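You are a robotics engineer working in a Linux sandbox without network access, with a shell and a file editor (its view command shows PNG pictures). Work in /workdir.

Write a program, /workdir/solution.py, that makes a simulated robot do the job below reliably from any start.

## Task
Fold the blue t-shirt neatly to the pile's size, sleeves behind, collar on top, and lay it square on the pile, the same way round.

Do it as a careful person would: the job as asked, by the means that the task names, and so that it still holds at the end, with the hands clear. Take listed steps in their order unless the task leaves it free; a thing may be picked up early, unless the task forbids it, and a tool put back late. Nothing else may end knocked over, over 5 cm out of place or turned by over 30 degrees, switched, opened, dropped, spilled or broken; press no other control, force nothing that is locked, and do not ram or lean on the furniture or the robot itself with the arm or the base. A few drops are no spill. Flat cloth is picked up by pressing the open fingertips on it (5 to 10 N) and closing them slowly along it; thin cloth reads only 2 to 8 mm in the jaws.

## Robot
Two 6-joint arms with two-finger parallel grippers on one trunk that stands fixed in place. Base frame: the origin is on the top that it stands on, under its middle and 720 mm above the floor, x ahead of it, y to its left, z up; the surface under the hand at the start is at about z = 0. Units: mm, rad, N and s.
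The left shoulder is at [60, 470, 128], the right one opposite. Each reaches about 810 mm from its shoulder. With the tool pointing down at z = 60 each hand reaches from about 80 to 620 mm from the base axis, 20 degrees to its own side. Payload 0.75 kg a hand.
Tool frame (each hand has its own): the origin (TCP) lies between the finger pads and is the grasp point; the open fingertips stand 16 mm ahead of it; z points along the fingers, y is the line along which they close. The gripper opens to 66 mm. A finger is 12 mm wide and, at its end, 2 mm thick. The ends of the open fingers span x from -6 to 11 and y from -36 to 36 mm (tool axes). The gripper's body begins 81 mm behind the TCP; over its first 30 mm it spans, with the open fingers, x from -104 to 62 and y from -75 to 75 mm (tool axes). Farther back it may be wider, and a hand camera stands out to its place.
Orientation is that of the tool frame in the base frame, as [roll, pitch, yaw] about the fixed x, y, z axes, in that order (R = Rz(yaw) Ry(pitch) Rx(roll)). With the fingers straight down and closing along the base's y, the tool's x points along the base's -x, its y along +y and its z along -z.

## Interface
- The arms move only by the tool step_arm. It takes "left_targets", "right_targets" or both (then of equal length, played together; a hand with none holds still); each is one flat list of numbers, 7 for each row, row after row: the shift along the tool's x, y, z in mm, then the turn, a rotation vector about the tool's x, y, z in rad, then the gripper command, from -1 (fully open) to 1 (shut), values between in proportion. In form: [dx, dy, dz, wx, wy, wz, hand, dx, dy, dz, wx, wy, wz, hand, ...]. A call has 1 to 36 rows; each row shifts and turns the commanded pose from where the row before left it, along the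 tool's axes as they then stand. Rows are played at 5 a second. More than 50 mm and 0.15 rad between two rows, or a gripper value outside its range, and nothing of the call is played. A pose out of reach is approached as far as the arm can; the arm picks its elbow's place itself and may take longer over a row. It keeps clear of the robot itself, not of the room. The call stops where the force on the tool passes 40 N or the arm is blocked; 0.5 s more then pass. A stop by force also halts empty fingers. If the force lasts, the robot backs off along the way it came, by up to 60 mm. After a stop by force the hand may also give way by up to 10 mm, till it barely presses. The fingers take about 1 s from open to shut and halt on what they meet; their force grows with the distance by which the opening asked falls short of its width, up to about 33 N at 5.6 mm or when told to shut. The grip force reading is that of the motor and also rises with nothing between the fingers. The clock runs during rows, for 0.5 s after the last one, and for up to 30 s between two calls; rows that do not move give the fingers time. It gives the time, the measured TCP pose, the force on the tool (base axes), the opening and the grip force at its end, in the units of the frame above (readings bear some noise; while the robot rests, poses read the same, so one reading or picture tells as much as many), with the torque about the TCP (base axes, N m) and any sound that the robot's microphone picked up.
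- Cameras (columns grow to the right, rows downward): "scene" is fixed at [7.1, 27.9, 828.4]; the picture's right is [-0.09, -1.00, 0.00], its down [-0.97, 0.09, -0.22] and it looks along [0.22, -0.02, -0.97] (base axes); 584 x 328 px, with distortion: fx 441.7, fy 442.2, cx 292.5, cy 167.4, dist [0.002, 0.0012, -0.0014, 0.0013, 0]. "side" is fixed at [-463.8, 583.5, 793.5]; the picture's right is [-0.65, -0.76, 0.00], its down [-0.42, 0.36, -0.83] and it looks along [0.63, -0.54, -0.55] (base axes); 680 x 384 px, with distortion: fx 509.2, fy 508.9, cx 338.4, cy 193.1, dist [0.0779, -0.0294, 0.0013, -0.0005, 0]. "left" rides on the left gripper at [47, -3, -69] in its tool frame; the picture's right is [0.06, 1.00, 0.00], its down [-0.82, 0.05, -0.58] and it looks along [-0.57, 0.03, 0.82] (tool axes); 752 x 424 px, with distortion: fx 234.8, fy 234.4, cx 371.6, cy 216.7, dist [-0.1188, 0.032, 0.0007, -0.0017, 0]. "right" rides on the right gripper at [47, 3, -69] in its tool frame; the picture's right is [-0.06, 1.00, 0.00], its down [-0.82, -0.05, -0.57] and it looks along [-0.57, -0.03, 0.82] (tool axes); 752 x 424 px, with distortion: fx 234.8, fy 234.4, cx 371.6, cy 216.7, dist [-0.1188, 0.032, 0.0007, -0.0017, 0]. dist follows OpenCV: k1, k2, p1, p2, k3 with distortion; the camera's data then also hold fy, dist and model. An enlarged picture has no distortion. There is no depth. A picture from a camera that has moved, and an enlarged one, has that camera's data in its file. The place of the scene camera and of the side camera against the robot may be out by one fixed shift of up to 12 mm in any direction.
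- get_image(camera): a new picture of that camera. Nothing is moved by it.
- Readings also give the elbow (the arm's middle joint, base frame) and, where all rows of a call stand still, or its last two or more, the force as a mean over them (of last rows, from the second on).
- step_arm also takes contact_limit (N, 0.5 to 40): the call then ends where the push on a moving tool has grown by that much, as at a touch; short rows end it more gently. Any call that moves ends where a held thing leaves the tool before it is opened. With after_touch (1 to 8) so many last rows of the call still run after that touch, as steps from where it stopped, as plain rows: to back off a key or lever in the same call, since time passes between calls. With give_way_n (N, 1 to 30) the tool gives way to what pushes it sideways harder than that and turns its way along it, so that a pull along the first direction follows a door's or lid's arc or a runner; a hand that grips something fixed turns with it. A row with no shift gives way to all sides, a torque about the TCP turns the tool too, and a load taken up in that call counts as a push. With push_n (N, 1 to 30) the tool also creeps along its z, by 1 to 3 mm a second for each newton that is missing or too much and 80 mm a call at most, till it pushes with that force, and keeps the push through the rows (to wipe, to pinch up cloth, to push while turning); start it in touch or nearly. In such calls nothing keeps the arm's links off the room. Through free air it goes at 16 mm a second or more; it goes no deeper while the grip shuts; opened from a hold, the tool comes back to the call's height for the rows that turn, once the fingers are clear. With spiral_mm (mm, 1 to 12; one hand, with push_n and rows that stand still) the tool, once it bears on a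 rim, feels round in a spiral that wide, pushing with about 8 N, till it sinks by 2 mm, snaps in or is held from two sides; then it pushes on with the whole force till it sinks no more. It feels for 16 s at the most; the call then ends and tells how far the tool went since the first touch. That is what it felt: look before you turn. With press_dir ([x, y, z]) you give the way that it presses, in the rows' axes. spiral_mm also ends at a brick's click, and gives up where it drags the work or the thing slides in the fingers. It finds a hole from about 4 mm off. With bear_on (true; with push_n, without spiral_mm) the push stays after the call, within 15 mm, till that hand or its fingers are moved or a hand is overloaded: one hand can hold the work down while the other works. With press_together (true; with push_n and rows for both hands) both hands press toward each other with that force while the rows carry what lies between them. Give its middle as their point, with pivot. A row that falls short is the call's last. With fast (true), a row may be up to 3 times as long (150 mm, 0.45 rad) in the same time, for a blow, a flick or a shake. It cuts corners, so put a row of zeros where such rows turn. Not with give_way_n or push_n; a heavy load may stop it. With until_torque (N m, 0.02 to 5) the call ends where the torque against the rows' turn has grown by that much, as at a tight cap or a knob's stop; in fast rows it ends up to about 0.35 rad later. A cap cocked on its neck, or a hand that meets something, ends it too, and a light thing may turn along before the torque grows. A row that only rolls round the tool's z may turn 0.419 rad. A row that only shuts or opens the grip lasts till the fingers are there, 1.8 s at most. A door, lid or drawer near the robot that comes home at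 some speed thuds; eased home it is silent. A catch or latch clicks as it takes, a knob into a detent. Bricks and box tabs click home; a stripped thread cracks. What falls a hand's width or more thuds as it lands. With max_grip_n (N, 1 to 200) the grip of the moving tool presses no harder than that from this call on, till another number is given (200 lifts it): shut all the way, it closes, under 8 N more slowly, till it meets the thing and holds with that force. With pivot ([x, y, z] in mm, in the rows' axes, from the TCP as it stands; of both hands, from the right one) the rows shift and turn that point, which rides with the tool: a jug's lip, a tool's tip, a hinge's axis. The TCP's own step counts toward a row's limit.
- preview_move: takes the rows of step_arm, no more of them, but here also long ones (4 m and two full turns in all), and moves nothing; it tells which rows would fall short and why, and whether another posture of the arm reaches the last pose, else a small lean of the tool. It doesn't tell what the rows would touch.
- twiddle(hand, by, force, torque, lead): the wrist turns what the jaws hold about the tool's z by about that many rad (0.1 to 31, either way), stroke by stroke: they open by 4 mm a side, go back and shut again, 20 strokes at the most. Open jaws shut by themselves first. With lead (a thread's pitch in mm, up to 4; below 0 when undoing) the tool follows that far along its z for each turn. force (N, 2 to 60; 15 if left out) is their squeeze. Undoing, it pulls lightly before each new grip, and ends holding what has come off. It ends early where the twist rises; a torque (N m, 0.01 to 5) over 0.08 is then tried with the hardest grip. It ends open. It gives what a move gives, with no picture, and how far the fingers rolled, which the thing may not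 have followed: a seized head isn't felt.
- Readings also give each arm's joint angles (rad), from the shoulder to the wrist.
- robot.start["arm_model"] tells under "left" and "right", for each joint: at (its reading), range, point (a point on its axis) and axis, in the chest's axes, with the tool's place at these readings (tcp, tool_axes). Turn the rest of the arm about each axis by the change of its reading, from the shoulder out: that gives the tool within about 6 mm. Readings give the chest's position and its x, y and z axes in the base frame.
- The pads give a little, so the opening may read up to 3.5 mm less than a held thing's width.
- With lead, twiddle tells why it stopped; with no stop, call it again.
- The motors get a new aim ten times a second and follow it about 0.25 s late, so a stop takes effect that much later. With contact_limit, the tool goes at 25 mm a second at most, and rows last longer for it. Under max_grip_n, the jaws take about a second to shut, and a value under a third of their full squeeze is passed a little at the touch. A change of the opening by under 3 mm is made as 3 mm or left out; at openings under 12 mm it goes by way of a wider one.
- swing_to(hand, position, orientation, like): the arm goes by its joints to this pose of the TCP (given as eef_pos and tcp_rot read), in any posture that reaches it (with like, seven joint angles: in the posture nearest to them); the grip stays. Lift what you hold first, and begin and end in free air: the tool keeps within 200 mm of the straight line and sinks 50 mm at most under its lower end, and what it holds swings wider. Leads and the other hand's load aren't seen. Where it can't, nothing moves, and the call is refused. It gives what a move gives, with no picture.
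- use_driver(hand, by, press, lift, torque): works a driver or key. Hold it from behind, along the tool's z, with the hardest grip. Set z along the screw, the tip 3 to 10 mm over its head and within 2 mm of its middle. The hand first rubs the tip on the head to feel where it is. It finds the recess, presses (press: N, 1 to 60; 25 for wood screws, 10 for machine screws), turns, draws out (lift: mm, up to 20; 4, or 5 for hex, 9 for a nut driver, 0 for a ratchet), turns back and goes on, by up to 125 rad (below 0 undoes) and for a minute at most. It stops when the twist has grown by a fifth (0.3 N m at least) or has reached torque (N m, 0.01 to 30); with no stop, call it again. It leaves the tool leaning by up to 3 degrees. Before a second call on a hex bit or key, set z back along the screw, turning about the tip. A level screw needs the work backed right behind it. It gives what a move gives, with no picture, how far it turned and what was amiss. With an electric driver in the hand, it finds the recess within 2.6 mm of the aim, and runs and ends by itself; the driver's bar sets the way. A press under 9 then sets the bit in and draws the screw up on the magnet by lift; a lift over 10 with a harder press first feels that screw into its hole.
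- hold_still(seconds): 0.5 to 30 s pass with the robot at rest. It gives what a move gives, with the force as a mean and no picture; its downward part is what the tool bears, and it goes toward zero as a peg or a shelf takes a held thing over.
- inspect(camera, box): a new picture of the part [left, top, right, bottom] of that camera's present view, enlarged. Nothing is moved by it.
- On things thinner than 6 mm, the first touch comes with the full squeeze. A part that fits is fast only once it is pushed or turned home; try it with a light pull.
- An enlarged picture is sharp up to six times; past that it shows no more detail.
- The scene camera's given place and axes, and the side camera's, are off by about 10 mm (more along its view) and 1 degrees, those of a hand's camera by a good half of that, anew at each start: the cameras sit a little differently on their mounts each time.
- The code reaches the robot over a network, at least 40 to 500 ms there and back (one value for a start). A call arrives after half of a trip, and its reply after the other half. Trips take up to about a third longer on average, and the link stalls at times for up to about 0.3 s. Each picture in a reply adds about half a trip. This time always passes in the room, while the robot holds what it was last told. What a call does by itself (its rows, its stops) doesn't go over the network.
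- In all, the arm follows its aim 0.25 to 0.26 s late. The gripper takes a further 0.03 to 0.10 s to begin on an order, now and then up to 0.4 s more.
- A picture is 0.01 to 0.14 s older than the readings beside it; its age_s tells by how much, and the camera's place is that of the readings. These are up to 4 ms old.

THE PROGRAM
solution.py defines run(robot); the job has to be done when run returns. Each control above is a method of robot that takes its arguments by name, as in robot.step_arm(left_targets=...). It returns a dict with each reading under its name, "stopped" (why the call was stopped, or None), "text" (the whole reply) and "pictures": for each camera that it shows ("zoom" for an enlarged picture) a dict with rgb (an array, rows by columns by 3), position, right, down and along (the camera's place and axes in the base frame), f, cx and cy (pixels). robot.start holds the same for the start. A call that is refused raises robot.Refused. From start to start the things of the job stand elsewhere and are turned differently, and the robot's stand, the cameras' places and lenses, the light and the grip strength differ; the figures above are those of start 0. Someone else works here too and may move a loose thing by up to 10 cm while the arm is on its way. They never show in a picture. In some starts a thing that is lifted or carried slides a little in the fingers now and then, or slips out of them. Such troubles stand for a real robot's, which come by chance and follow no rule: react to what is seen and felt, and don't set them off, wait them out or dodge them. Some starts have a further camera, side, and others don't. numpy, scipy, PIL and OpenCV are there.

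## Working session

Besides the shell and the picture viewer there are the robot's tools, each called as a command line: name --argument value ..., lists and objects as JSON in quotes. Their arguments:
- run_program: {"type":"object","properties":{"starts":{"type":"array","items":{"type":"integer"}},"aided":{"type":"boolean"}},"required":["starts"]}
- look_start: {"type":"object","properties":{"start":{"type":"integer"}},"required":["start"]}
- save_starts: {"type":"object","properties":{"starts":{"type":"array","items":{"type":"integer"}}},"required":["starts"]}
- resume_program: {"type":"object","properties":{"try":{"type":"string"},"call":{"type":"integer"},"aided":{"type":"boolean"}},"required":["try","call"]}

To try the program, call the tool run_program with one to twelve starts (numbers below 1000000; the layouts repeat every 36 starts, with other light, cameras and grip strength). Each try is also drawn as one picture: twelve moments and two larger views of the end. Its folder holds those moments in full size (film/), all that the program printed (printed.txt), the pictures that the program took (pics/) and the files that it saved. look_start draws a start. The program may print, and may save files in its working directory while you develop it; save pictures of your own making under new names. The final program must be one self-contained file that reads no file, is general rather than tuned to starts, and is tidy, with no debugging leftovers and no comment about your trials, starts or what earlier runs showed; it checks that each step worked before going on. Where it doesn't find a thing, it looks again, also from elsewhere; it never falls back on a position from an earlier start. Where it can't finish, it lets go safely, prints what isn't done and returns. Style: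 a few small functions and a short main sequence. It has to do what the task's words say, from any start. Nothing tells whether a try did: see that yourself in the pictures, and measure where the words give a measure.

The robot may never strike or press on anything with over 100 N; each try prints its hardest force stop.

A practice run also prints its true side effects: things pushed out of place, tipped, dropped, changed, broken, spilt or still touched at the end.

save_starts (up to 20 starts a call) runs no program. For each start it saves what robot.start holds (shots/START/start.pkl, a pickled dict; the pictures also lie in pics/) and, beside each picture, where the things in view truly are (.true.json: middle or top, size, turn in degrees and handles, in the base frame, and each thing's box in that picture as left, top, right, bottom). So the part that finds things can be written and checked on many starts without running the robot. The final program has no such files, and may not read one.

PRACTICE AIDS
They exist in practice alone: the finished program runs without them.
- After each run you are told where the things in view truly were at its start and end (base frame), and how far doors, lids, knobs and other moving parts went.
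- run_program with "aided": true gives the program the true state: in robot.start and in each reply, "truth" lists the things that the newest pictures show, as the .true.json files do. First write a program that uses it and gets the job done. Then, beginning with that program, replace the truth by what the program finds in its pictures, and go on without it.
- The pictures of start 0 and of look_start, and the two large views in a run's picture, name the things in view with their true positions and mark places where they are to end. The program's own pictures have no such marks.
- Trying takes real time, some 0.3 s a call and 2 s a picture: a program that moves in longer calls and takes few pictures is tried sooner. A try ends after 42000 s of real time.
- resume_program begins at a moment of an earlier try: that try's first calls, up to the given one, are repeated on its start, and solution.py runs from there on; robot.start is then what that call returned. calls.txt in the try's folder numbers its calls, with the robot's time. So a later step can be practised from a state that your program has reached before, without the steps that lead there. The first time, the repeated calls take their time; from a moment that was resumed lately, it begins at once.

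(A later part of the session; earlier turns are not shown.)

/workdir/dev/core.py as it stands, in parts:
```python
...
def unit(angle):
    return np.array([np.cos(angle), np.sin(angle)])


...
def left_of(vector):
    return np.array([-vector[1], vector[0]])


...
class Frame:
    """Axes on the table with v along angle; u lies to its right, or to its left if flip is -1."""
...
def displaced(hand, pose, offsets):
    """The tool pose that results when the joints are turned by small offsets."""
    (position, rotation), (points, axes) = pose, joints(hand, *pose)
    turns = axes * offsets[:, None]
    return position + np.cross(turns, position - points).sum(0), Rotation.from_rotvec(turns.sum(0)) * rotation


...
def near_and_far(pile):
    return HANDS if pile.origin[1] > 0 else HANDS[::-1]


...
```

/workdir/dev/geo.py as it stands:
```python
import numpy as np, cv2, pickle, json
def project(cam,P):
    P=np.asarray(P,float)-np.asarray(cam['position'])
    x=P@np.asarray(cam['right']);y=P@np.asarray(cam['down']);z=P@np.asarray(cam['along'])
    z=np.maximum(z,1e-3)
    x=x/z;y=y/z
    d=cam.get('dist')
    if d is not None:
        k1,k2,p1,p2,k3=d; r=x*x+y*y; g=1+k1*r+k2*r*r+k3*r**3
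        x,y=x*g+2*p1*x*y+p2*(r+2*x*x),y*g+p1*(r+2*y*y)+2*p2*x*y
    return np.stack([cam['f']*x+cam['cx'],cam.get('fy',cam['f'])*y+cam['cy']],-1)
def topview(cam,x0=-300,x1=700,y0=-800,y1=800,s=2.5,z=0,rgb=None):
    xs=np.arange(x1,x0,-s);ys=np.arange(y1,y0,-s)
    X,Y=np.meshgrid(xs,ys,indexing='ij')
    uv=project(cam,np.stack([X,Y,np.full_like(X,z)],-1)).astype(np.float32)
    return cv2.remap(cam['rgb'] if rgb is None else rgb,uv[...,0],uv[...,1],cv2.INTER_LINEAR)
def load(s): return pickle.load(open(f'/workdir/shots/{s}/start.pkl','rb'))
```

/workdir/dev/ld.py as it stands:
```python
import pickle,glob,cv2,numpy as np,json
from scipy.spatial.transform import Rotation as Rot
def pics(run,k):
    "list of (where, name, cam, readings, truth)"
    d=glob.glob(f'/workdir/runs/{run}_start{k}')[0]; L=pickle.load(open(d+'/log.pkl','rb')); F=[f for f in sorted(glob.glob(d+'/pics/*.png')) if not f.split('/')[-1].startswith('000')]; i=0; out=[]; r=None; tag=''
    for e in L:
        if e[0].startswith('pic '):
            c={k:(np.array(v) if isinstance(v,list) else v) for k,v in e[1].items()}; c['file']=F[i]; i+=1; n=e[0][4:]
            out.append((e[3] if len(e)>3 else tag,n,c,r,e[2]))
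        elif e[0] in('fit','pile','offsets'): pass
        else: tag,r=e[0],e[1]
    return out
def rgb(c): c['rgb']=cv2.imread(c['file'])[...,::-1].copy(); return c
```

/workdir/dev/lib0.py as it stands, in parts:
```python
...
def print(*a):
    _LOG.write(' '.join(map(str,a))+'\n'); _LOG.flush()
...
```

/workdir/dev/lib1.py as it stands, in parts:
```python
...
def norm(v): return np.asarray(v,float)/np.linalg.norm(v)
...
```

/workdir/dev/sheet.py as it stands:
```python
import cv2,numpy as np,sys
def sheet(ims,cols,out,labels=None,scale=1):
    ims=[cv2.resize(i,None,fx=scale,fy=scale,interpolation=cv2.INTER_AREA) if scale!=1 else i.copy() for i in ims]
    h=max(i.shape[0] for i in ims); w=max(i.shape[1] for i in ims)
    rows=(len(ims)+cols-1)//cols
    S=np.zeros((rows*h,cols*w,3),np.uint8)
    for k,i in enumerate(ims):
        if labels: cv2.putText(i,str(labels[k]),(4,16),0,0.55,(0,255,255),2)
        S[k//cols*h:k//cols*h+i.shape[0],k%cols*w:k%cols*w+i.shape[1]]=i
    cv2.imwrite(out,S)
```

```bash
cd /workdir/dev; cat > bu.py <<'EOF'
from off import *
import re
C=pickle.load(open('/tmp/all.pkl','rb')); R=[]
for (run,k),c in C.items():
    d=f'/workdir/runs/{run}_start{k}'; L=pickle.load(open(d+'/log.pkl','rb')); T=open(d+'/log.txt').read()
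    def tr(tag):
        m=re.findall(r'TRUTH %s (\[\[.*?\]\]) top ([\d.]+) corners (.*)'%tag,T); return (np.array(eval(m[0][0])),np.array(eval(m[0][2]))) if m else None
    P=Frame(*[e[1:] for e in L if e[0]=='pile'][-1]); hs=near_and_far(P)[::-1]; O=[e[1] for e in L if e[0]=='offsets'][-1]
    I=[i for i,e in enumerate(L) if e[0].endswith('press_and_shut') and 'lay_on_pile' in e[0]]; M=[e for e in L[I[-1]:] if e[0].endswith('lay_on_pile')]
    def pose(r,h): return displaced(h,(np.array(r[h+'_eef_pos']),Rotation.from_euler('xyz',r[h+'_tcp_rot'])),O[h])
    def geo(r):
        p=[pose(r,h) for h in hs]; t=[q[0]+q[1].apply((0,0,10)) for q in p]; u=t[1]-t[0]; span=np.linalg.norm(u); u[2]=0; u/=np.linalg.norm(u); v=np.r_[left_of(u),0]
        o=[]
        for s,q in zip((1,-1),p):
            f=q[1].apply((0,0,1)); y=q[1].apply((0,1,0)); y*=np.sign(y@v)
            o+=[np.arctan2(s*f@u,-f[2]),np.arcsin(f@v),np.arcsin(s*y@u)]
        return np.r_[o,span,t[1][2]-t[0][2]]
    g0=geo(L[I[-1]][1]); g1=geo(M[-5][1]); g2=geo(M[-4][1]); f,e=tr('fold'),tr('end'); E=c['E']; w=c['w']
    if E.sum()<600: continue
    n0,n1=f[0][4,0],e[0][4,0]; sh=E[3:5].mean(0)
    R.append(dict(run=run,k=k,b=c['b'],L=int(k)%36,ws=E.sum(1)[2:].max(),top=w[1],mid=w[4],gF=sh[0]+n1-(w[1]/2+n0),gN=sh[1]-n1-(w[1]/2-n0),lF0=g0[0],lN0=g0[3],dF=g1[0]-g0[0],dN=g1[3]-g0[3],yF=g1[2]-g0[2],yN=g1[5]-g0[5],sF=g1[1]-g0[1],sN=g1[4]-g0[4],span=g0[6],st=g1[6]-g0[6],dz=g1[7]-g0[7],
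      first=(-f[0][2,0] if c['b'] else f[0][3,0]),held=(f[0][3,0] if c['b'] else -f[0][2,0])))
pickle.dump(R,open('/tmp/bu.pkl','wb'))
K=list(R[0]); print(' '.join(k.rjust(5) for k in K))
for r in sorted(R,key=lambda r:(r['b'],r['ws'])):
    if r['b']: print(' '.join(('%5.2f'%r[k] if k in('lF0','lN0','dF','dN','yF','yN','sF','sN') else '%5d'%float(r[k])) for k in K))
for b in (0,1):
    S=[r for r in R if r['b']==b]; print('AB'[b],'mean',' '.join('%s %.2f'%(k,np.mean([r[k] for r in S])) for k in K[4:]))
    for y in('ws','gF','gN'): print('  corr',y,' '.join('%s %.2f'%(k,np.corrcoef([r[k] for r in S],[r[y] for r in S])[0,1]) for k in K[5:]))
EOF
python3 bu.py
```

```text
  run     k     b     L    ws   top   mid    gF    gN   lF0   lN0    dF    dN    yF    yN    sF    sN  span    st    dz first  held
   35   153     1     9   186   159   176    22     3  0.89  0.38  0.19  0.19 -0.04  0.10  0.03 -0.06    81     9     2    83    41
   35   126     1    18   191   174   172    17    -2  0.89  0.50  0.19  0.21 -0.12  0.19  0.10 -0.11    79     1     0    67    34
   36   236     1    20   192   184   169    -3     3  0.89  0.32  0.19  0.20 -0.06  0.06  0.05 -0.04    76     9     4    50    54
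   34   137     1    29   193   174   179    -7    26  0.89  0.33  0.19  0.21 -0.01  0.00  0.00 -0.01    82     4     0    52    50
   34   141     1    33   193   150   162    46    -3  0.90  0.33  0.02  0.20 -0.29  0.02  0.73 -0.03    73     7    -7    80    50
   39   281     1    29   193   183   185     3     5  0.85  0.33  0.23  0.19 -0.09  0.03  0.07 -0.02    91     7     6    53    39
   40   292     1     4   193   176   179    21    -5  0.89  0.33  0.19  0.19 -0.07  0.07  0.06 -0.05    86     7     6    62    40
   35   173     1    29   195   186   182     1    -1  0.89  0.32  0.18  0.20 -0.05  0.05  0.04 -0.03    85     6     0    53    45
   40   321     1    33   199   185   183    20    -6  0.90  0.33 -0.06  0.20 -0.27  0.04  0.73 -0.04    86     3     3    55    49
   35   134     1    26   201   184   167    28   -12  0.89  0.45  0.19  0.18 -0.08  0.13  0.07 -0.08    75     8     4    58    43
   36   221     1     5   201   174   168    30    -4  0.90  0.32  0.10  0.20 -0.24  0.11  0.42 -0.06    77     3     7    72    20
   39   272     1    20   201   161   175    18    19  0.90  0.32  0.18  0.20 -0.06  0.06  0.05 -0.04    85    11     8    54    26
   34   154     1    10   203   158   162    25    19  0.90  0.33  0.19  0.20 -0.00 -0.00 -0.00 -0.01    74     8     3    67    45
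   35   185     1     5   203   175   171    25     1  0.89  0.40  0.06  0.18 -0.20  0.09  0.35 -0.06    77     7     5    64    11
   40   293     1     5   203   184   184    16     1  0.89  0.57  0.05  0.19 -0.25  0.15  0.44 -0.11    88     3     7    52    45
   36   227     1    11   204   193   193     3     7  0.85  0.34  0.22  0.18 -0.14  0.08  0.11 -0.05   102     5     5    49    37
   39   279     1    27   204   171   180    21    11  0.90  0.33  0.18  0.20 -0.06  0.06  0.05 -0.03    89     7     3    48    49
   40   319     1    31   204   179   180    28    -8  0.89  0.33  0.19  0.20 -0.03  0.04  0.02 -0.03    86     6    -1    61    39
   35   177     1    33   205   181   174    11    11  0.90  0.32 -0.02  0.19 -0.29  0.05  0.68 -0.04    77     7    -8    53    47
   34   149     1     5   207   176   170    27     2  0.90  0.33  0.08  0.21 -0.19  0.19  0.39 -0.08    78     5     2    62    32
   36   249     1    33   207   181   173    39   -15  0.90  0.32  0.02  0.20 -0.32  0.05  0.74 -0.04    76     4     0    64    49
   40   306     1    18   207   159   183    18    28  0.90  0.57  0.18  0.19 -0.08  0.13  0.07 -0.08    97     4     2    79    22
   39   282     1    30   208   171   185    16    19  0.90  0.32  0.33  0.20 -0.11  0.02  0.15 -0.02    91     8    -5    60    47
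   35   176     1    32   209   187   178    17     4  0.90  0.59  0.17  0.17 -0.10  0.14  0.13 -0.10    83     6     1    54    23
   40   317     1    29   209   174   176    -2    36  0.89  0.33  0.19  0.19 -0.07  0.05  0.06 -0.04    84     6     0    -4    47
   40   318     1    30   212   192   211    -4    24  0.89  0.33  0.30  0.21 -0.14  0.06  0.14 -0.05    85     8     3    43    36
   40   316     1    28   214   176   175    11    26  0.89  0.33  0.28  0.20 -0.07  0.05  0.08 -0.04    83    11     6    46    57
   34   140     1    32   215   178   166     4    28  0.90  0.40  0.14  0.22 -0.08  0.39  0.13 -0.18    76     8     6    67    51
   39   280     1    28   215   184   163    21     7  0.89  0.33  0.36  0.19 -0.11  0.04  0.13 -0.03    84     9     0    57    51
   40   315     1    27   216   188   200     9    15  0.89  0.33  0.19  0.19 -0.05  0.08  0.04 -0.05   100     8     5    50    29
   40   308     1    20   219   176   170    18    21  0.89  0.33  0.19  0.19 -0.03  0.03  0.02 -0.03    84    13     9    44    45
   36   243     1    27   221   189   185    25    -2  0.90  0.33  0.18  0.20 -0.07  0.06  0.06 -0.04   101     1     0    69    21
   39   257     1     5   224   183   174    27    14  0.90  0.35  0.06  0.16 -0.26  0.13  0.48 -0.08    85     6     7    52    46
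   36   246     1    30   228   188   198    24    16  0.88  0.33  0.35  0.19 -0.17  0.05  0.22 -0.04   102     7    -2    49    32
A mean ws 197.12 top 181.88 mid 177.04 gF 1.08 gN 12.04 lF0 0.90 lN0 0.36 dF 0.25 dN 0.19 yF -0.05 yN -0.06 sF 0.12 sN 0.03 span 84.02 st 7.12 dz 1.99 first 64.84 held 34.88
  corr ws top 0.29 mid 0.22 gF 0.53 gN -0.07 lF0 0.06 lN0 0.12 dF 0.07 dN -0.15 yF -0.12 yN 0.02 sF 0.12 sN 0.04 span 0.62 st -0.03 dz 0.07 first -0.32 held -0.25
  corr gF top 0.40 mid 0.52 gF 1.00 gN -0.82 lF0 -0.22 lN0 0.33 dF 0.49 dN -0.02 yF -0.44 yN -0.16 sF 0.41 sN 0.08 span 0.37 st -0.67 dz 0.09 first -0.18 held -0.06
  corr gN top -0.61 mid -0.67 gF -0.82 gN 1.00 lF0 0.23 lN0 -0.28 dF -0.47 dN -0.04 yF 0.41 yN 0.28 sF -0.38 sN -0.17 span -0.08 st 0.72 dz -0.03 first 0.18 held 0.13
B mean ws 205.15 top 177.44 mid 177.88 gF 17.12 gN 8.53 lF0 0.89 lN0 0.36 dF 0.17 dN 0.20 yF -0.12 yN 0.08 sF 0.20 sN -0.05 span 85.15 st 7.02 dz 2.65 first 56.62 held 39.76
  corr ws top 0.39 mid 0.25 gF 0.08 gN 0.38 lF0 0.16 lN0 -0.08 dF 0.23 dN -0.23 yF -0.08 yN 0.11 sF 0.01 sN -0.08 span 0.42 st 0.18 dz 0.06 first -0.29 held -0.11
  corr gF top -0.37 mid -0.41 gF 1.00 gN -0.55 lF0 0.34 lN0 0.05 dF -0.34 dN -0.17 yF -0.45 yN -0.03 sF 0.48 sN -0.01 span -0.22 st -0.11 dz -0.14 first 0.56 held -0.20
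  corr gN top -0.18 mid 0.19 gF -0.55 gN 1.00 lF0 0.06 lN0 -0.06 dF 0.38 dN 0.12 yF 0.38 yN 0.04 sF -0.39 sN 0.04 span 0.20 st 0.42 dz 0.07 first -0.45 held 0.13
```

```bash
cd /workdir/dev; sed -n 120,165p ../runs/040_start294/log.txt | cut -c1-230; cat lv.py; python3 lv.py 040:294 036:222 039:258 040:309
```

```text
67 lay_collar.let_go wall 24 clock 126.5 
    r cmd [103. 108. 145.] off [ 0.6 -0.4 -5.9] rot [-0.9 -0.1 -0.5] tilt 7 cross 7 F [2.8, 33.1, 6.0] w 30.2 gf 0
  TRUTH collar [[73, 395, 2], [128, 405, 103], [223, 107, 8], [-164, 218, 1], [16, 34, 2]] top 163.0 corners [[229, 104], [-40, 40], [-172, 229], [118, 409]]
69 take.home_in.rise wall 18 clock 128.2 
    r cmd [102. 109. 169.] off [  0.2  -0.9 -14.1] rot [-1.3  0.5  0.2] tilt 9 cross 9 F [2.7, 33.3, 6.5] w 30.2 gf 0
70 take.home_in wall 41 clock 131.2 
    r cmd [185.  49. 160.] off [ -0.6  -1.4 -14. ] rot [-2.3  0.3 -0.4] tilt 11 cross 2 F [5.6, 22.8, 2.1] w 66.1 gf 0
    FIT 0.94 moved [-10.1  19.1] turn 6
72 take.home_in wall 25 clock 133.3 
    r cmd [197.  62. 100.] off [-1.8 -1.4  3.6] rot [-0.1 -0.1  0.3] tilt 12 cross 2 F [-1.5, -6.0, 2.4] w 66.1 gf 0
    FIT 0.94 moved [0. 0.] turn 0
74 take.home_in wall 19 clock 135.1 
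    r cmd [197.  61.  57.] off [-1.3  2.8  6.9] rot [ 0.9 -0.2  0.6] tilt 13 cross 2 F [0.4, 2.8, 5.7] w 66.1 gf 0
    FIT 0.93 moved [0. 0.] turn 0
76 take.pinch wall 21 clock 137.3 
    r cmd [197.  61.  40.] off [0.6 1.2 7.6] rot [0.7 0.  0.1] tilt 13 cross 2 F [0.7, 2.0, 5.2] w 45.8 gf 0
77 take.pinch wall 21 clock 139.1 
    r cmd [198.  61.  18.] off [2.  1.2 6.2] rot [ 0.  -0.1  0. ] tilt 12 cross 2 F [0.2, 2.5, 5.7] w 45.8 gf 0
78 take.pinch.press_and_shut wall 64 clock 143.0 
    r cmd [198.  61.  18.] off [6.7 3.5 3. ] rot [ 1.6 -0.8 -0.5] tilt 14 cross 2 F [1.7, 2.4, 10.4] w 3.2 gf 33
  STRIP at [414.5 -67.1]
79 fold_sides wall 60 clock 147.4 
    l cmd [ 89. 209. 357.] off [-1.3  2.  -1.6] rot [ 0.3 -0.3 -0.2] tilt 7 cross -1 F [0.0, 7.8, -8.1] w 3.5 gf 34
    r cmd [273. -96. 365.] off [-1.9 -2.8 -2.3] rot [ 1.1 -0.  -0.5] tilt 14 cross -3 F [-2.3, -0.2, 1.4] w 3.2 gf 33
  TRUTH lay [[135, 446, 124], [156, 433, 306], [159, 94, 199], [100, 123, 31], [138, 24, 264]] top 367.0 corners [[148, 443], [147, 19], [123, 19], [127, 446]]
82 fold_sides wall 35 clock 151.1 
    l cmd [180. 263. 291.] off [-1.   0.2  1.2] rot [ 0.4 -0.1  0.2] tilt 8 cross -2 F [3.6, -6.9, 6.9] w 3.5 gf 33
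    r cmd [362. -40. 302.] off [-5.1 -4.2  4.4] rot [ 0.8  0.3 -0.2] tilt 21 cross -12 F [2.1, 2.4, 6.1] w 3.2 gf 32
  TRUTH lay [[11, 446, 58], [51, 438, 240], [54, 94, 142], [44, 129, 1], [32, 28, 210]] top 302.0 corners [[57, 432], [45, 19], [15, 25], [2, 446]]
85 fold_sides wall 33 clock 154.7 
    l cmd [297. 327. 175.] off [-1.1  0.4  1.8] rot [-0.4 -0.3 -0.1] tilt 10 cross -2 F [0.5, -1.6, 4.9] w 3.5 gf 32
    r cmd [474.  30. 193.] off [-5.3 -3.3 -3.6] rot [-0.1  1.3  0.2] tilt 32 cross -25 F [-17.2, -18.2, -6.6] w 3.2 gf 33
  TRUTH lay [[-53, 446, 2], [-76, 439, 123], [-85, 93, 26], [46, 127, 2], [-115, 33, 98]] top 187.0 corners [[-35, 450], [50, 127], [-122, 32], [-107, 447]]
errors {'right': np.float64(-18.0), 'left': np.float64(-20.0)}
90 fold_sides wall 35 clock 160.1 
    l cmd [190. 282.  74.] off [-0.9 -1.7  4.8] rot [-0.8 -0.1  0.3] tilt 28 cross 27 F [1.7, -1.2, 3.2] w 3.5 gf 33
    r cmd [365. -41.  93.] off [-2.9 -0.4 -6.1] rot [-0.6  1.2 -0.1] tilt 30 cross -28 F [8.8, 13.5, -3.2] w 3.2 gf 33
  TRUTH lay [[-53, 448, 2], [24, 431, 29], [-89, 98, 17], [47, 127, 2], [-35, 29, 22]] top 93.0 corners [[28, 430], [29, 42], [-96, 25], [-111, 448]]
93 fold_sides wall 36 clock 163.2 
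    l cmd [150. 259.  15.] off [ 1.9 -0.8  3.3] rot [-0.1 -0.3  0.4] tilt 29 cross 28 F [0.3, -1.3, 7.1] w 3.5 gf 33
    r cmd [324. -69.  20.] off [-1.2  0.6  8.7] rot [ 0.9  0.1 -0.2] tilt 30 cross -28 F [2.4, 1.9, 4.9] w 3.2 gf 33
  TRUTH lay [[-41, 445, 2], [37, 434, 3], [-57, 92, 17], [67, 133, 1], [-3, 25, 2]] top 35.0 corners [[76, 428], [77, 40], [-65, 20], [-89, 445]]
96 fold_sides.let_go.open_jaws wall 22 clock 165.7 
    l cmd [150. 259.  15.] off [ 1.8 -0.6  3. ] rot [-0.1 -0.3  0.4] tilt 29 cross 28 F [0.4, -1.1, 6.2] w 3.5 gf 33
    r cmd [324. -69.  20.] off [-1.1  0.8  5.4] rot [ 0.9  0.1 -0.1] tilt 30 cross -28 F [1.7, 2.2, 6.4] w 3.2 gf 33
97 fold_sides.let_go.open_jaws wall 31 clock 167.6 
from off import *
import re
# lv.py RUN:START ...: scene pictures of the to-and-fro lay-down, stages 0..3
I=[];lab=[]
for a in sys.argv[1:]:
    run,k=a.split(':'); P=[p for p in pics(run,k) if 'fold_sides' in p[0] and p[1]=='scene']; T=open(f'/workdir/runs/{run}_start{k}/log.txt').read()
    o=np.array(re.findall(r'STRIP at \[(.*?)\]',T)[0].split(),float); B=pile_of(pics(run,k)[::-1]).v[0]<0; F=Frame(o,1.47 if B else 2.1,1 if B else -1); G=Frame(F.at((40,215)),F.angle,F.flip)
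    for p in P[:4]: I.append(rect(rgb(p[2]),G,3,300,1.5)[::-1].copy()); lab.append(a)
sheet(I,4,'../view/a.png',lab)
```

View /workdir/view/a.png

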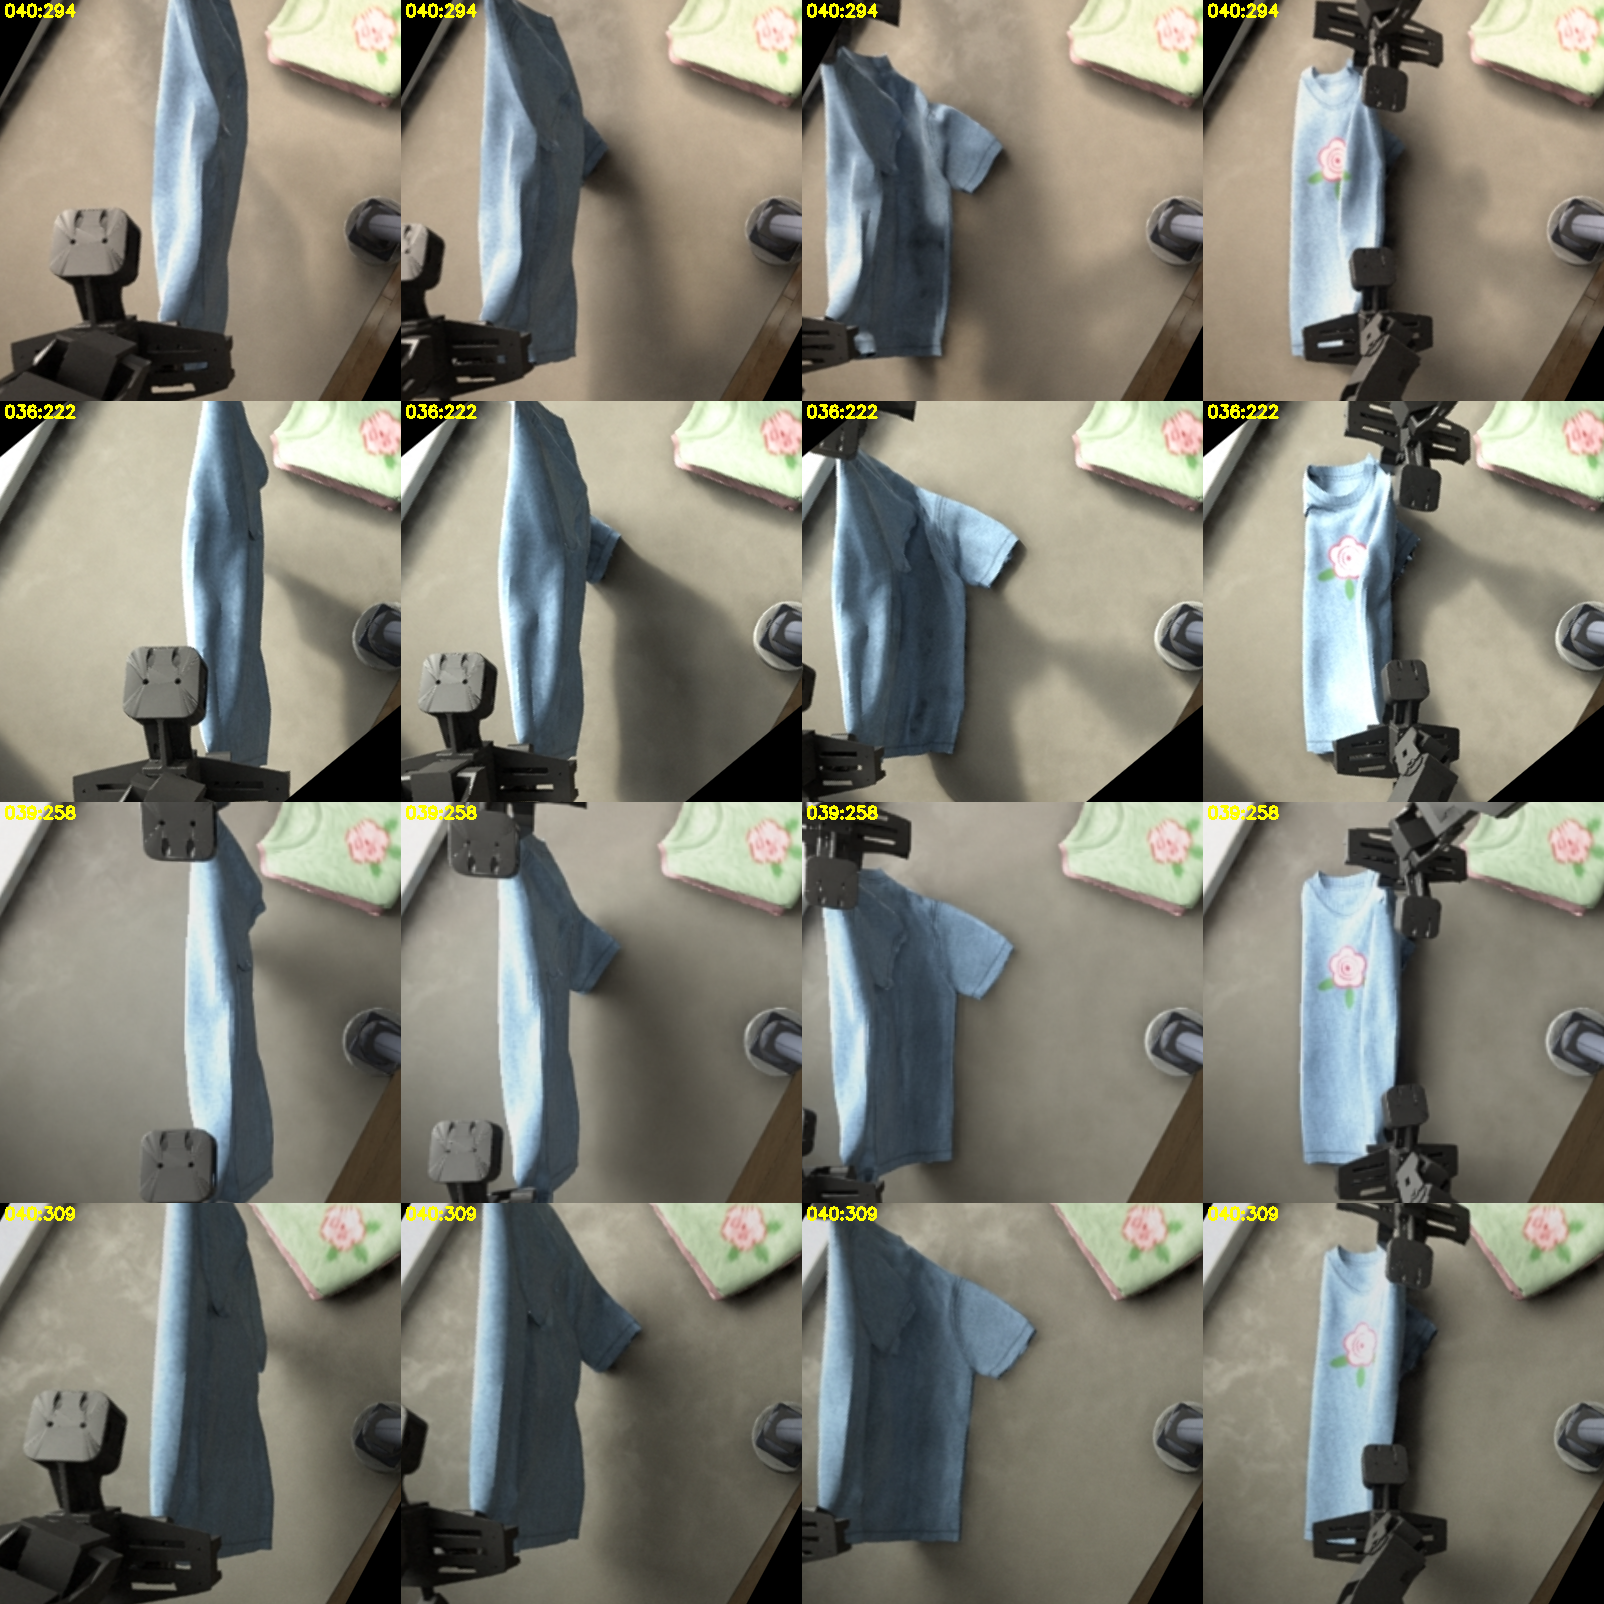

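```bash
cd /workdir/dev; cat > tn.py <<'EOF'
from off import *
import re
C=pickle.load(open('/tmp/all.pkl','rb')); R=[]
for (run,k),c in C.items():
    if len(sys.argv)>1 and run not in sys.argv[1:]: continue
    d=f'/workdir/runs/{run}_start{k}'; T=open(d+'/log.txt').read()
    B=re.findall(r'\d+ fold_sides wall.*\n\s+l cmd \[(.*?)\] off \[(.*?)\].*? F \[(.*?)\].*\n\s+r cmd \[(.*?)\] off \[(.*?)\].*? F \[(.*?)\]',T)
    B=np.array([[np.array(x.replace(',',' ').split(),float) for x in b] for b in B]); v=np.r_[unit(1.47 if c['b'] else 2.1),0]
    gap=(B[:,4]-B[:,1])@v; F=(B[:,5]-B[:,2])@v/2; m=c['m']
    R.append((c['b'],run,k,gap,F,m[:3,1,1].mean()-m[:3,4,1].mean(),m[:3,4,1].mean(),m[:3,1,1].mean(),m[:2,0,1].mean(),m[2,2,1],c['w'],c['E'].sum(1)))
for r in sorted(R,key=lambda r:(r[0],r[5])):
    print('AB'[r[0]],r[1],r[2].rjust(3),'L%2d'%(int(r[2])%36),'len %3d neck %3d hem %3d farhem %3d farcuff %3d'%r[5:10],'gap',r[3].round().astype(int),'%4.1f'%r[3].mean(),'F %4.1f'%r[4].mean(),'waist %d'%(r[10][4]-(r[10][1]+r[10][3])/2),'ws',int(r[11].max()))
EOF
python3 tn.py
```

```text
A 040 294 L 6 len 408 neck  28 hem 436 farhem 446 farcuff 127 gap [-4 -2 -1  2  3] -0.3 F  0.8 waist -27 ws 199
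A 039 259 L 7 len 410 neck  10 hem 421 farhem 420 farcuff 104 gap [-2  2  2  1  2]  0.9 F -0.5 waist -1 ws 200
A 036 230 L14 len 415 neck  11 hem 426 farhem 429 farcuff 104 gap [-2  1  2  0  2]  0.5 F -0.2 waist -9 ws 203
A 034 178 L34 len 415 neck  12 hem 428 farhem 434 farcuff 105 gap [-4  1  2  3  2]  0.8 F  1.6 waist -9 ws 195
A 036 238 L22 len 416 neck  17 hem 433 farhem 438 farcuff 118 gap [-7 -3 -1 -1  0] -2.3 F  1.4 waist -4 ws 208
A 035 159 L15 len 417 neck   8 hem 425 farhem 426 farcuff 100 gap [-1 -1  2 -2  0] -0.4 F -0.0 waist 1 ws 206
A 036 222 L 6 len 417 neck  16 hem 433 farhem 435 farcuff 112 gap [-8 -3 -5  3  1] -2.2 F  0.8 waist -9 ws 167
A 039 258 L 6 len 418 neck  12 hem 430 farhem 433 farcuff 107 gap [-3  0 -3  1  3] -0.7 F  0.9 waist 1 ws 204
A 034 127 L19 len 418 neck   1 hem 419 farhem 419 farcuff 102 gap [-1  2  2 -1  1]  0.5 F -0.1 waist -3 ws 206
A 039 268 L16 len 419 neck   9 hem 428 farhem 425 farcuff 105 gap [-3 -1  1  1  5]  0.4 F  1.0 waist -9 ws 204
A 039 275 L23 len 420 neck  13 hem 433 farhem 437 farcuff 122 gap [-5 -1  0 -2 -1] -1.9 F -0.7 waist -1 ws 196
A 035 147 L 3 len 420 neck   4 hem 424 farhem 424 farcuff  97 gap [-5 -3  0 -1 -2] -2.1 F -0.1 waist -4 ws 203
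A 034 216 L 0 len 421 neck   3 hem 425 farhem 421 farcuff  97 gap [-7 -4 -3  1  2] -2.2 F  0.8 waist 6 ws 205
A 034 111 L 3 len 422 neck  10 hem 432 farhem 436 farcuff 113 gap [-4  0 -1 -1  0] -1.3 F -0.0 waist -5 ws 191
A 035 252 L 0 len 423 neck   6 hem 429 farhem 429 farcuff 104 gap [-5 -1  0  3  3] -0.1 F  2.1 waist -5 ws 199
A 036 224 L 8 len 423 neck  10 hem 434 farhem 430 farcuff 111 gap [-6 -2 -3  3  2] -1.2 F  1.9 waist -7 ws 47
A 036 223 L 7 len 424 neck  10 hem 434 farhem 427 farcuff 102 gap [-7 -3 -3 -5  0] -3.4 F -1.0 waist -14 ws 184
A 035 168 L24 len 424 neck   8 hem 432 farhem 426 farcuff 101 gap [-6 -3 -2 -2 -2] -3.0 F -0.2 waist -10 ws 192
A 035 214 L34 len 425 neck   7 hem 432 farhem 428 farcuff 101 gap [-3  2  2  4  3]  1.6 F  1.4 waist -8 ws 204
A 034 123 L15 len 425 neck  10 hem 435 farhem 429 farcuff 113 gap [-2 -1 -1 -4 -2] -2.1 F -0.4 waist -1 ws 186
A 034 132 L24 len 426 neck   5 hem 431 farhem 430 farcuff  96 gap [-4 -1 -2 -3  3] -1.6 F -0.0 waist -8 ws 197
A 039 266 L14 len 426 neck  10 hem 437 farhem 432 farcuff 106 gap [-3  3  2  1  0]  0.5 F -0.4 waist -2 ws 187
A 040 309 L21 len 426 neck   5 hem 431 farhem 428 farcuff 106 gap [-3 -2  0  2  3]  0.1 F  1.8 waist -3 ws 191
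A 034 129 L21 len 427 neck   7 hem 434 farhem 427 farcuff 104 gap [-4 -4 -2 -5  2] -2.6 F  0.7 waist 3 ws 201
A 036 251 L35 len 427 neck   8 hem 436 farhem 432 farcuff 103 gap [-5 -1  1  2  3] -0.2 F  0.3 waist -3 ws 200
A 039 255 L 3 len 431 neck   3 hem 435 farhem 426 farcuff 107 gap [-4  0  1 -1  0] -0.9 F  1.0 waist -6 ws 200
B 035 173 L29 len 394 neck   8 hem 402 farhem 420 farcuff  89 gap [-2  5  2  2  4]  2.1 F  1.2 waist -9 ws 195
B 036 236 L20 len 402 neck   4 hem 406 farhem 418 farcuff 103 gap [-4  0 -1 -1  4] -0.3 F  0.6 waist -17 ws 192
B 034 149 L 5 len 403 neck   6 hem 409 farhem 428 farcuff 110 gap [ 0  0  0 -1  4]  0.6 F -0.8 waist -13 ws 207
B 035 126 L18 len 404 neck   5 hem 410 farhem 427 farcuff 106 gap [ 1  1 -2  3  6]  1.7 F -1.3 waist -3 ws 191
B 036 246 L30 len 405 neck  -3 hem 402 farhem 405 farcuff  83 gap [-2  2 -1 -3  1] -0.7 F -0.4 waist 9 ws 228
B 036 221 L 5 len 409 neck   7 hem 417 farhem 428 farcuff 117 gap [-1  0  1 -1  5]  0.8 F -2.9 waist -5 ws 201
B 034 137 L29 len 412 neck   3 hem 415 farhem 419 farcuff 120 gap [-1  3  0 -1  2]  0.8 F  0.3 waist 0 ws 193
B 035 176 L32 len 412 neck   2 hem 414 farhem 414 farcuff 104 gap [-2  0  0 -2  3] -0.2 F -3.1 waist -5 ws 209
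B 039 282 L30 len 412 neck  -2 hem 410 farhem 403 farcuff  87 gap [-5  2  1 -3  2] -0.6 F  0.2 waist 7 ws 208
B 035 185 L 5 len 413 neck   7 hem 420 farhem 425 farcuff 108 gap [-1 -2 -3 -1  4] -0.6 F -1.6 waist -9 ws 203
B 039 272 L20 len 413 neck   2 hem 415 farhem 427 farcuff 106 gap [-5  1 -1 -1  2] -0.8 F  0.9 waist 1 ws 201
B 039 281 L29 len 413 neck   6 hem 420 farhem 431 farcuff 111 gap [-1  4  2  2  5]  2.4 F  2.4 waist 0 ws 193
B 036 249 L33 len 413 neck   6 hem 420 farhem 431 farcuff 107 gap [-2  4  0 -1  4]  1.0 F -0.3 waist -9 ws 207
B 039 257 L 5 len 414 neck   6 hem 420 farhem 418 farcuff 105 gap [-3 -2 -3  0  5] -0.4 F -3.3 waist -8 ws 224
B 034 154 L10 len 414 neck   4 hem 419 farhem 426 farcuff 109 gap [-4  2 -1  0  4]  0.1 F -0.4 waist -3 ws 203
B 040 317 L29 len 414 neck   4 hem 419 farhem 416 farcuff 103 gap [2 5 2 1 7]  3.3 F  1.3 waist -7 ws 209
B 039 280 L28 len 415 neck   4 hem 420 farhem 425 farcuff 107 gap [-2  3  0 -4  1] -0.6 F  0.2 waist -16 ws 215
B 040 306 L18 len 415 neck   4 hem 420 farhem 416 farcuff 111 gap [6 5 2 5 8]  5.2 F -0.7 waist 16 ws 207
B 040 315 L27 len 416 neck   5 hem 421 farhem 416 farcuff  99 gap [1 6 1 2 7]  3.4 F  1.8 waist 9 ws 216
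B 034 141 L33 len 417 neck   4 hem 421 farhem 425 farcuff 106 gap [-3  2 -3 -3  5] -0.4 F -0.4 waist -4 ws 193
B 035 177 L33 len 418 neck   5 hem 423 farhem 416 farcuff  94 gap [-4  2  2 -2  3]  0.2 F -0.6 waist -6 ws 205
B 035 134 L26 len 419 neck   4 hem 423 farhem 421 farcuff 105 gap [-7 -2  0 -2  2] -1.9 F -2.9 waist -14 ws 201
B 040 308 L20 len 419 neck  -2 hem 417 farhem 414 farcuff  97 gap [-1  4  2  1  3]  1.8 F  1.1 waist -14 ws 219
B 036 227 L11 len 419 neck   0 hem 418 farhem 416 farcuff  94 gap [-2  4  2  0  4]  1.4 F  0.3 waist 0 ws 204
B 034 140 L32 len 419 neck  -2 hem 417 farhem 411 farcuff  89 gap [-5 -1  0  0  6] -0.0 F -1.1 waist -16 ws 215
B 036 243 L27 len 420 neck   4 hem 424 farhem 425 farcuff 107 gap [ 1 -1  0  2  6]  1.6 F -1.8 waist -3 ws 221
B 039 279 L27 len 420 neck   5 hem 425 farhem 422 farcuff 110 gap [0 5 1 3 7]  3.3 F  1.6 waist 0 ws 204
B 040 316 L28 len 420 neck   0 hem 420 farhem 413 farcuff 114 gap [-2  3  1  0  4]  1.1 F  0.2 waist -1 ws 214
B 035 153 L 9 len 422 neck   1 hem 423 farhem 416 farcuff 102 gap [-4 -1  1  0  2] -0.4 F -2.9 waist 4 ws 186
B 040 318 L30 len 422 neck  -2 hem 420 farhem 402 farcuff  86 gap [-3  0 -2 -2  1] -1.2 F -0.1 waist 18 ws 212
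B 040 319 L31 len 423 neck   5 hem 428 farhem 409 farcuff  87 gap [-4  2 -2 -3  2] -1.0 F  0.8 waist 0 ws 204
B 040 292 L 4 len 426 neck   1 hem 427 farhem 409 farcuff  88 gap [2 3 0 1 5]  2.2 F  0.4 waist -2 ws 193
B 040 321 L33 len 429 neck   2 hem 431 farhem 415 farcuff  92 gap [ 0  3  1 -1  3]  1.2 F -0.5 waist -4 ws 199
B 040 293 L 5 len 434 neck  -6 hem 427 farhem 400 farcuff  89 gap [ 0  0 -1  0  3]  0.5 F -2.2 waist 4 ws 203
```

```bash
cd /workdir/runs; for d in 035_* 036_* 039_* 040_*; do k=${d#*start}; echo "$d L$((k%36)) $(grep MOUNT $d/log.txt | head -1 | sed 's/array//g; s/  */ /g; s/MOUNT//') $(grep 'PILE near' $d/log.txt | head -1| sed 's/  */ /g; s/PILE near//')"; done | sort -t L -k2 -n
```

```text
035_start252 L0   [(2, ([ 2.2, 3.4, -7.6])), (7, ([ 2.7, 1.7, -3.5]))]   [-3.4 4.8] turn -1.1
035_start147 L3   [(3, ([-2.8, 2. , 0. ])), (6, ([-3.3, 2.3, -0.8]))]   [-1.8 2.4] turn 0.1
039_start255 L3   [(3, ([-7.1, 9.7, 5.1])), (6, ([ 2.8, 1.8, -15.2]))]   [-4.1 1. ] turn -0.7
040_start292 L4   [(5, ([-1.8, -2.1, 5.5])), (3, ([ 0.5, 2.5, -2.1]))]   [-1.2 8.4] turn 1.3
035_start185 L5   [(5, ([-5.4, 1.2, 0.7])), (3, ([-0.8, 0.6, -4.9]))]   [-1.6 3.1] turn 1.2
036_start221 L5   [(4, ([-8.5, 0.1, -0.9])), (3, ([ 1.8, -0.6, -10.3]))]   [-1.3 4.8] turn 0.5
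039_start257 L5   [(5, ([-5.8, 4.2, -0.1])), (3, ([-3.5, 1.6, -4.3]))]   [-2.5 5.4] turn -0.2
040_start293 L5   [(4, ([-0.4, 2. , -2.1])), (2, ([ 3. , -2.3, -5.1]))]   [-2.5 3.7] turn 0.5
036_start222 L6   [(3, ([-1.9, 4.3, 0.7])), (6, ([-9.7, -4.4, -1.9]))]   [2.7 5.9] turn 0.9
039_start258 L6   [(3, ([-1.8, -0.3, -1. ])), (5, ([-5.5, -1.3, -0.4]))]   [3.2 4.6] turn 0.8
040_start294 L6   [(4, ([-16.1, 2.3, 23.5])), (6, ([ 1.8, 2.3, -7.5]))]   [10.9 7.8] turn 0.1
036_start223 L7   [(3, ([-10.3, 1.9, -3. ])), (5, ([-11.4, -3.7, 6.4]))]   [ 3.2 -4.7] turn -0.6
039_start259 L7   [(2, ([-6.1, 1.2, 7.5])), (5, ([-7. , 0.6, 7.1]))]   [ 1.5 -3.9] turn -0.4
036_start224 L8   [(2, ([-17.3, -2. , 9.3])), (7, ([-1.4, -1.8, -0.3]))]   [0.9 4. ] turn -0.3
035_start153 L9   [(4, ([ 4.4, -6.4, -0.9])), (3, ([-5. , 3.4, -8.6]))]   [1.6 9.4] turn 1.0
036_start227 L11   [(6, ([ 1.7, 1.6, -3.1])), (2, ([-11.6, 6.8, 2.7]))]   [1.4 2.7] turn 2.0
036_start230 L14   [(3, ([-13.2, 0. , 14.5])), (6, ([ 0.4, -2. , -4.3]))]   [2.4 1.7] turn 1.2
039_start266 L14   [(3, ([-3.8, -2.7, -2.1])), (6, ([-1.1, 2.3, -6.2]))]   [1.7 1.9] turn 0.8
035_start159 L15   [(2, ([-2.7, 2.5, -6.3])), (6, ([-8.3, -3. , 1.5]))]   [0.8 4.8] turn -1.5
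039_start268 L16   [(3, ([-7.5, -3.5, 1.1])), (5, ([-1.1, -4.6, 3.2]))]   [ 0.8 -1.9] turn -1.4
035_start126 L18   [(3, ([-4.9, -2.2, -1. ]))]   [ 2.3 11.3] turn 2.5
040_start306 L18   [(2, ([ 4.3, 4. , -3.3])), (1, ([-12.4, -0.1, 20.6]))]   [4.1 8.6] turn 3.6
036_start236 L20   [(4, ([-8.5, -2.4, 6.3])), (2, ([ 0.6, -5.7, -1.9]))]   [-1.5 -8.7] turn 0.5
039_start272 L20   [(4, ([-5.1, -4. , 8.2])), (4, ([-13.1, 0.2, 10.7]))]   [ 0.7 -10.8] turn 0.8
040_start308 L20   [(3, ([-4. , -1.4, 1.4])), (2, ([-0.8, -0.4, 1.7]))]   [-0.7 -9.2] turn 1.7
040_start309 L21   [(4, ([ 2.4, -1.9, -1.7])), (6, ([ 0.4, -2. , -9.5]))]   [-5.5 9.4] turn -0.3
036_start238 L22   [(2, ([-6.6, -2.7, 7.1])), (4, ([-10.2, -3.6, -0.6]))]   [4.4 5.4] turn -1.2
039_start275 L23   [(3, ([-3.7, 5.6, -1.4])), (5, ([ 3.7, -4.9, -2.9]))]   [0. 6.2] turn 1.1
035_start168 L24   [(2, ([ 7.5, 6. , -2.5])), (5, ([-6.6, -9.2, 6.2]))]   [1.9 0.1] turn 0.6
035_start134 L26   [(3, ([3.2, 2.4, 2.5])), (3, ([-6. , 2.4, 1.4]))]   [-0.2 2.2] turn -0.3
036_start243 L27   [(4, ([-10.6, 1.1, -4.7])), (2, ([-3.2, -4.1, -2.7]))]   [-7.6 10.7] turn -0.2
039_start279 L27   [(3, ([-6.7, 5.6, 1. ])), (2, ([-15.1, 0.6, 4.8]))]   [-3.1 5.3] turn 0.9
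040_start315 L27   [(1, ([-2.4, -5.1, 3.8])), (2, ([-5.8, -4.5, 1.5]))]   [-2.5 3.8] turn 1.8
039_start280 L28   [(6, ([-9.3, 4.2, 3.5])), (3, ([-1.7, -7.7, -7. ]))]   [5.9 1.4] turn 1.7
040_start316 L28   [(3, ([-3.3, -1.1, -3.4])), (2, ([ 2.8, 2.4, -7.8]))]   [ 4. -2.3] turn 1.4
035_start173 L29   [(3, ([ 4. , -2.5, -6.4])), (2, ([ 0.3, -4.5, 1.3]))]   [-3.3 -2.7] turn -0.0
039_start281 L29   [(3, ([ 1.7, 0.1, -5.1])), (3, ([ 3.5, -3.1, -0.1]))]   [-1.8 -2.7] turn -0.3
040_start317 L29   [(3, ([ 3.7, -0.4, 1.9])), (2, ([-4.2, -4. , 1.2]))]   [-2. -2.9] turn -0.6
036_start246 L30   [(2, ([-1.2, -3. , 3.4])), (2, ([ 0.1, 2.5, -2.5]))]   [4.8 9.9] turn 1.9
039_start282 L30   [(3, ([-12.7, 5.6, 11.1])), (3, ([-5.5, -0.9, -6.8]))]   [5.7 9. ] turn 1.9
040_start318 L30   [(4, ([ 2.1, -1.3, -2.5])), (2, ([-2.2, 3.3, 4.6]))]   [4.7 9.6] turn 2.8
040_start319 L31   [(4, ([-6.4, 0.2, 9.4])), (1, ([-2.6, 2.5, 14.8]))]   [1.1 4. ] turn 2.1
035_start176 L32   [(6, ([-2.4, 4.1, 3.9])), (3, ([-4.1, -2.4, 0.8]))]   [1.2 8.5] turn -0.7
035_start177 L33   [(5, ([ 1. , -0.7, -3.6])), (2, ([-4. , 4.4, -6.1]))]   [-3.2 8.2] turn 0.8
036_start249 L33   [(3, ([-3.5, 2.5, -2.3])), (3, ([ 7.5, 3.1, -2.1]))]   [-4.8 9.7] turn 0.5
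040_start321 L33   [(6, ([ 4.1, -0.4, -3.3])), (3, ([ 1.6, -1. , -10.8]))]   [-4.6 7.9] turn 0.5
035_start214 L34   [(6, ([-7.5, 0.3, 1.8])), (6, ([-1.9, -0.1, -3.2]))]   [-3.1 -0.5] turn 2.4
036_start251 L35   [(3, ([-14.1, 0.1, 11.2])), (3, ([-1.5, -1.5, -0.4]))]   [4. 3.4] turn 0.2
```

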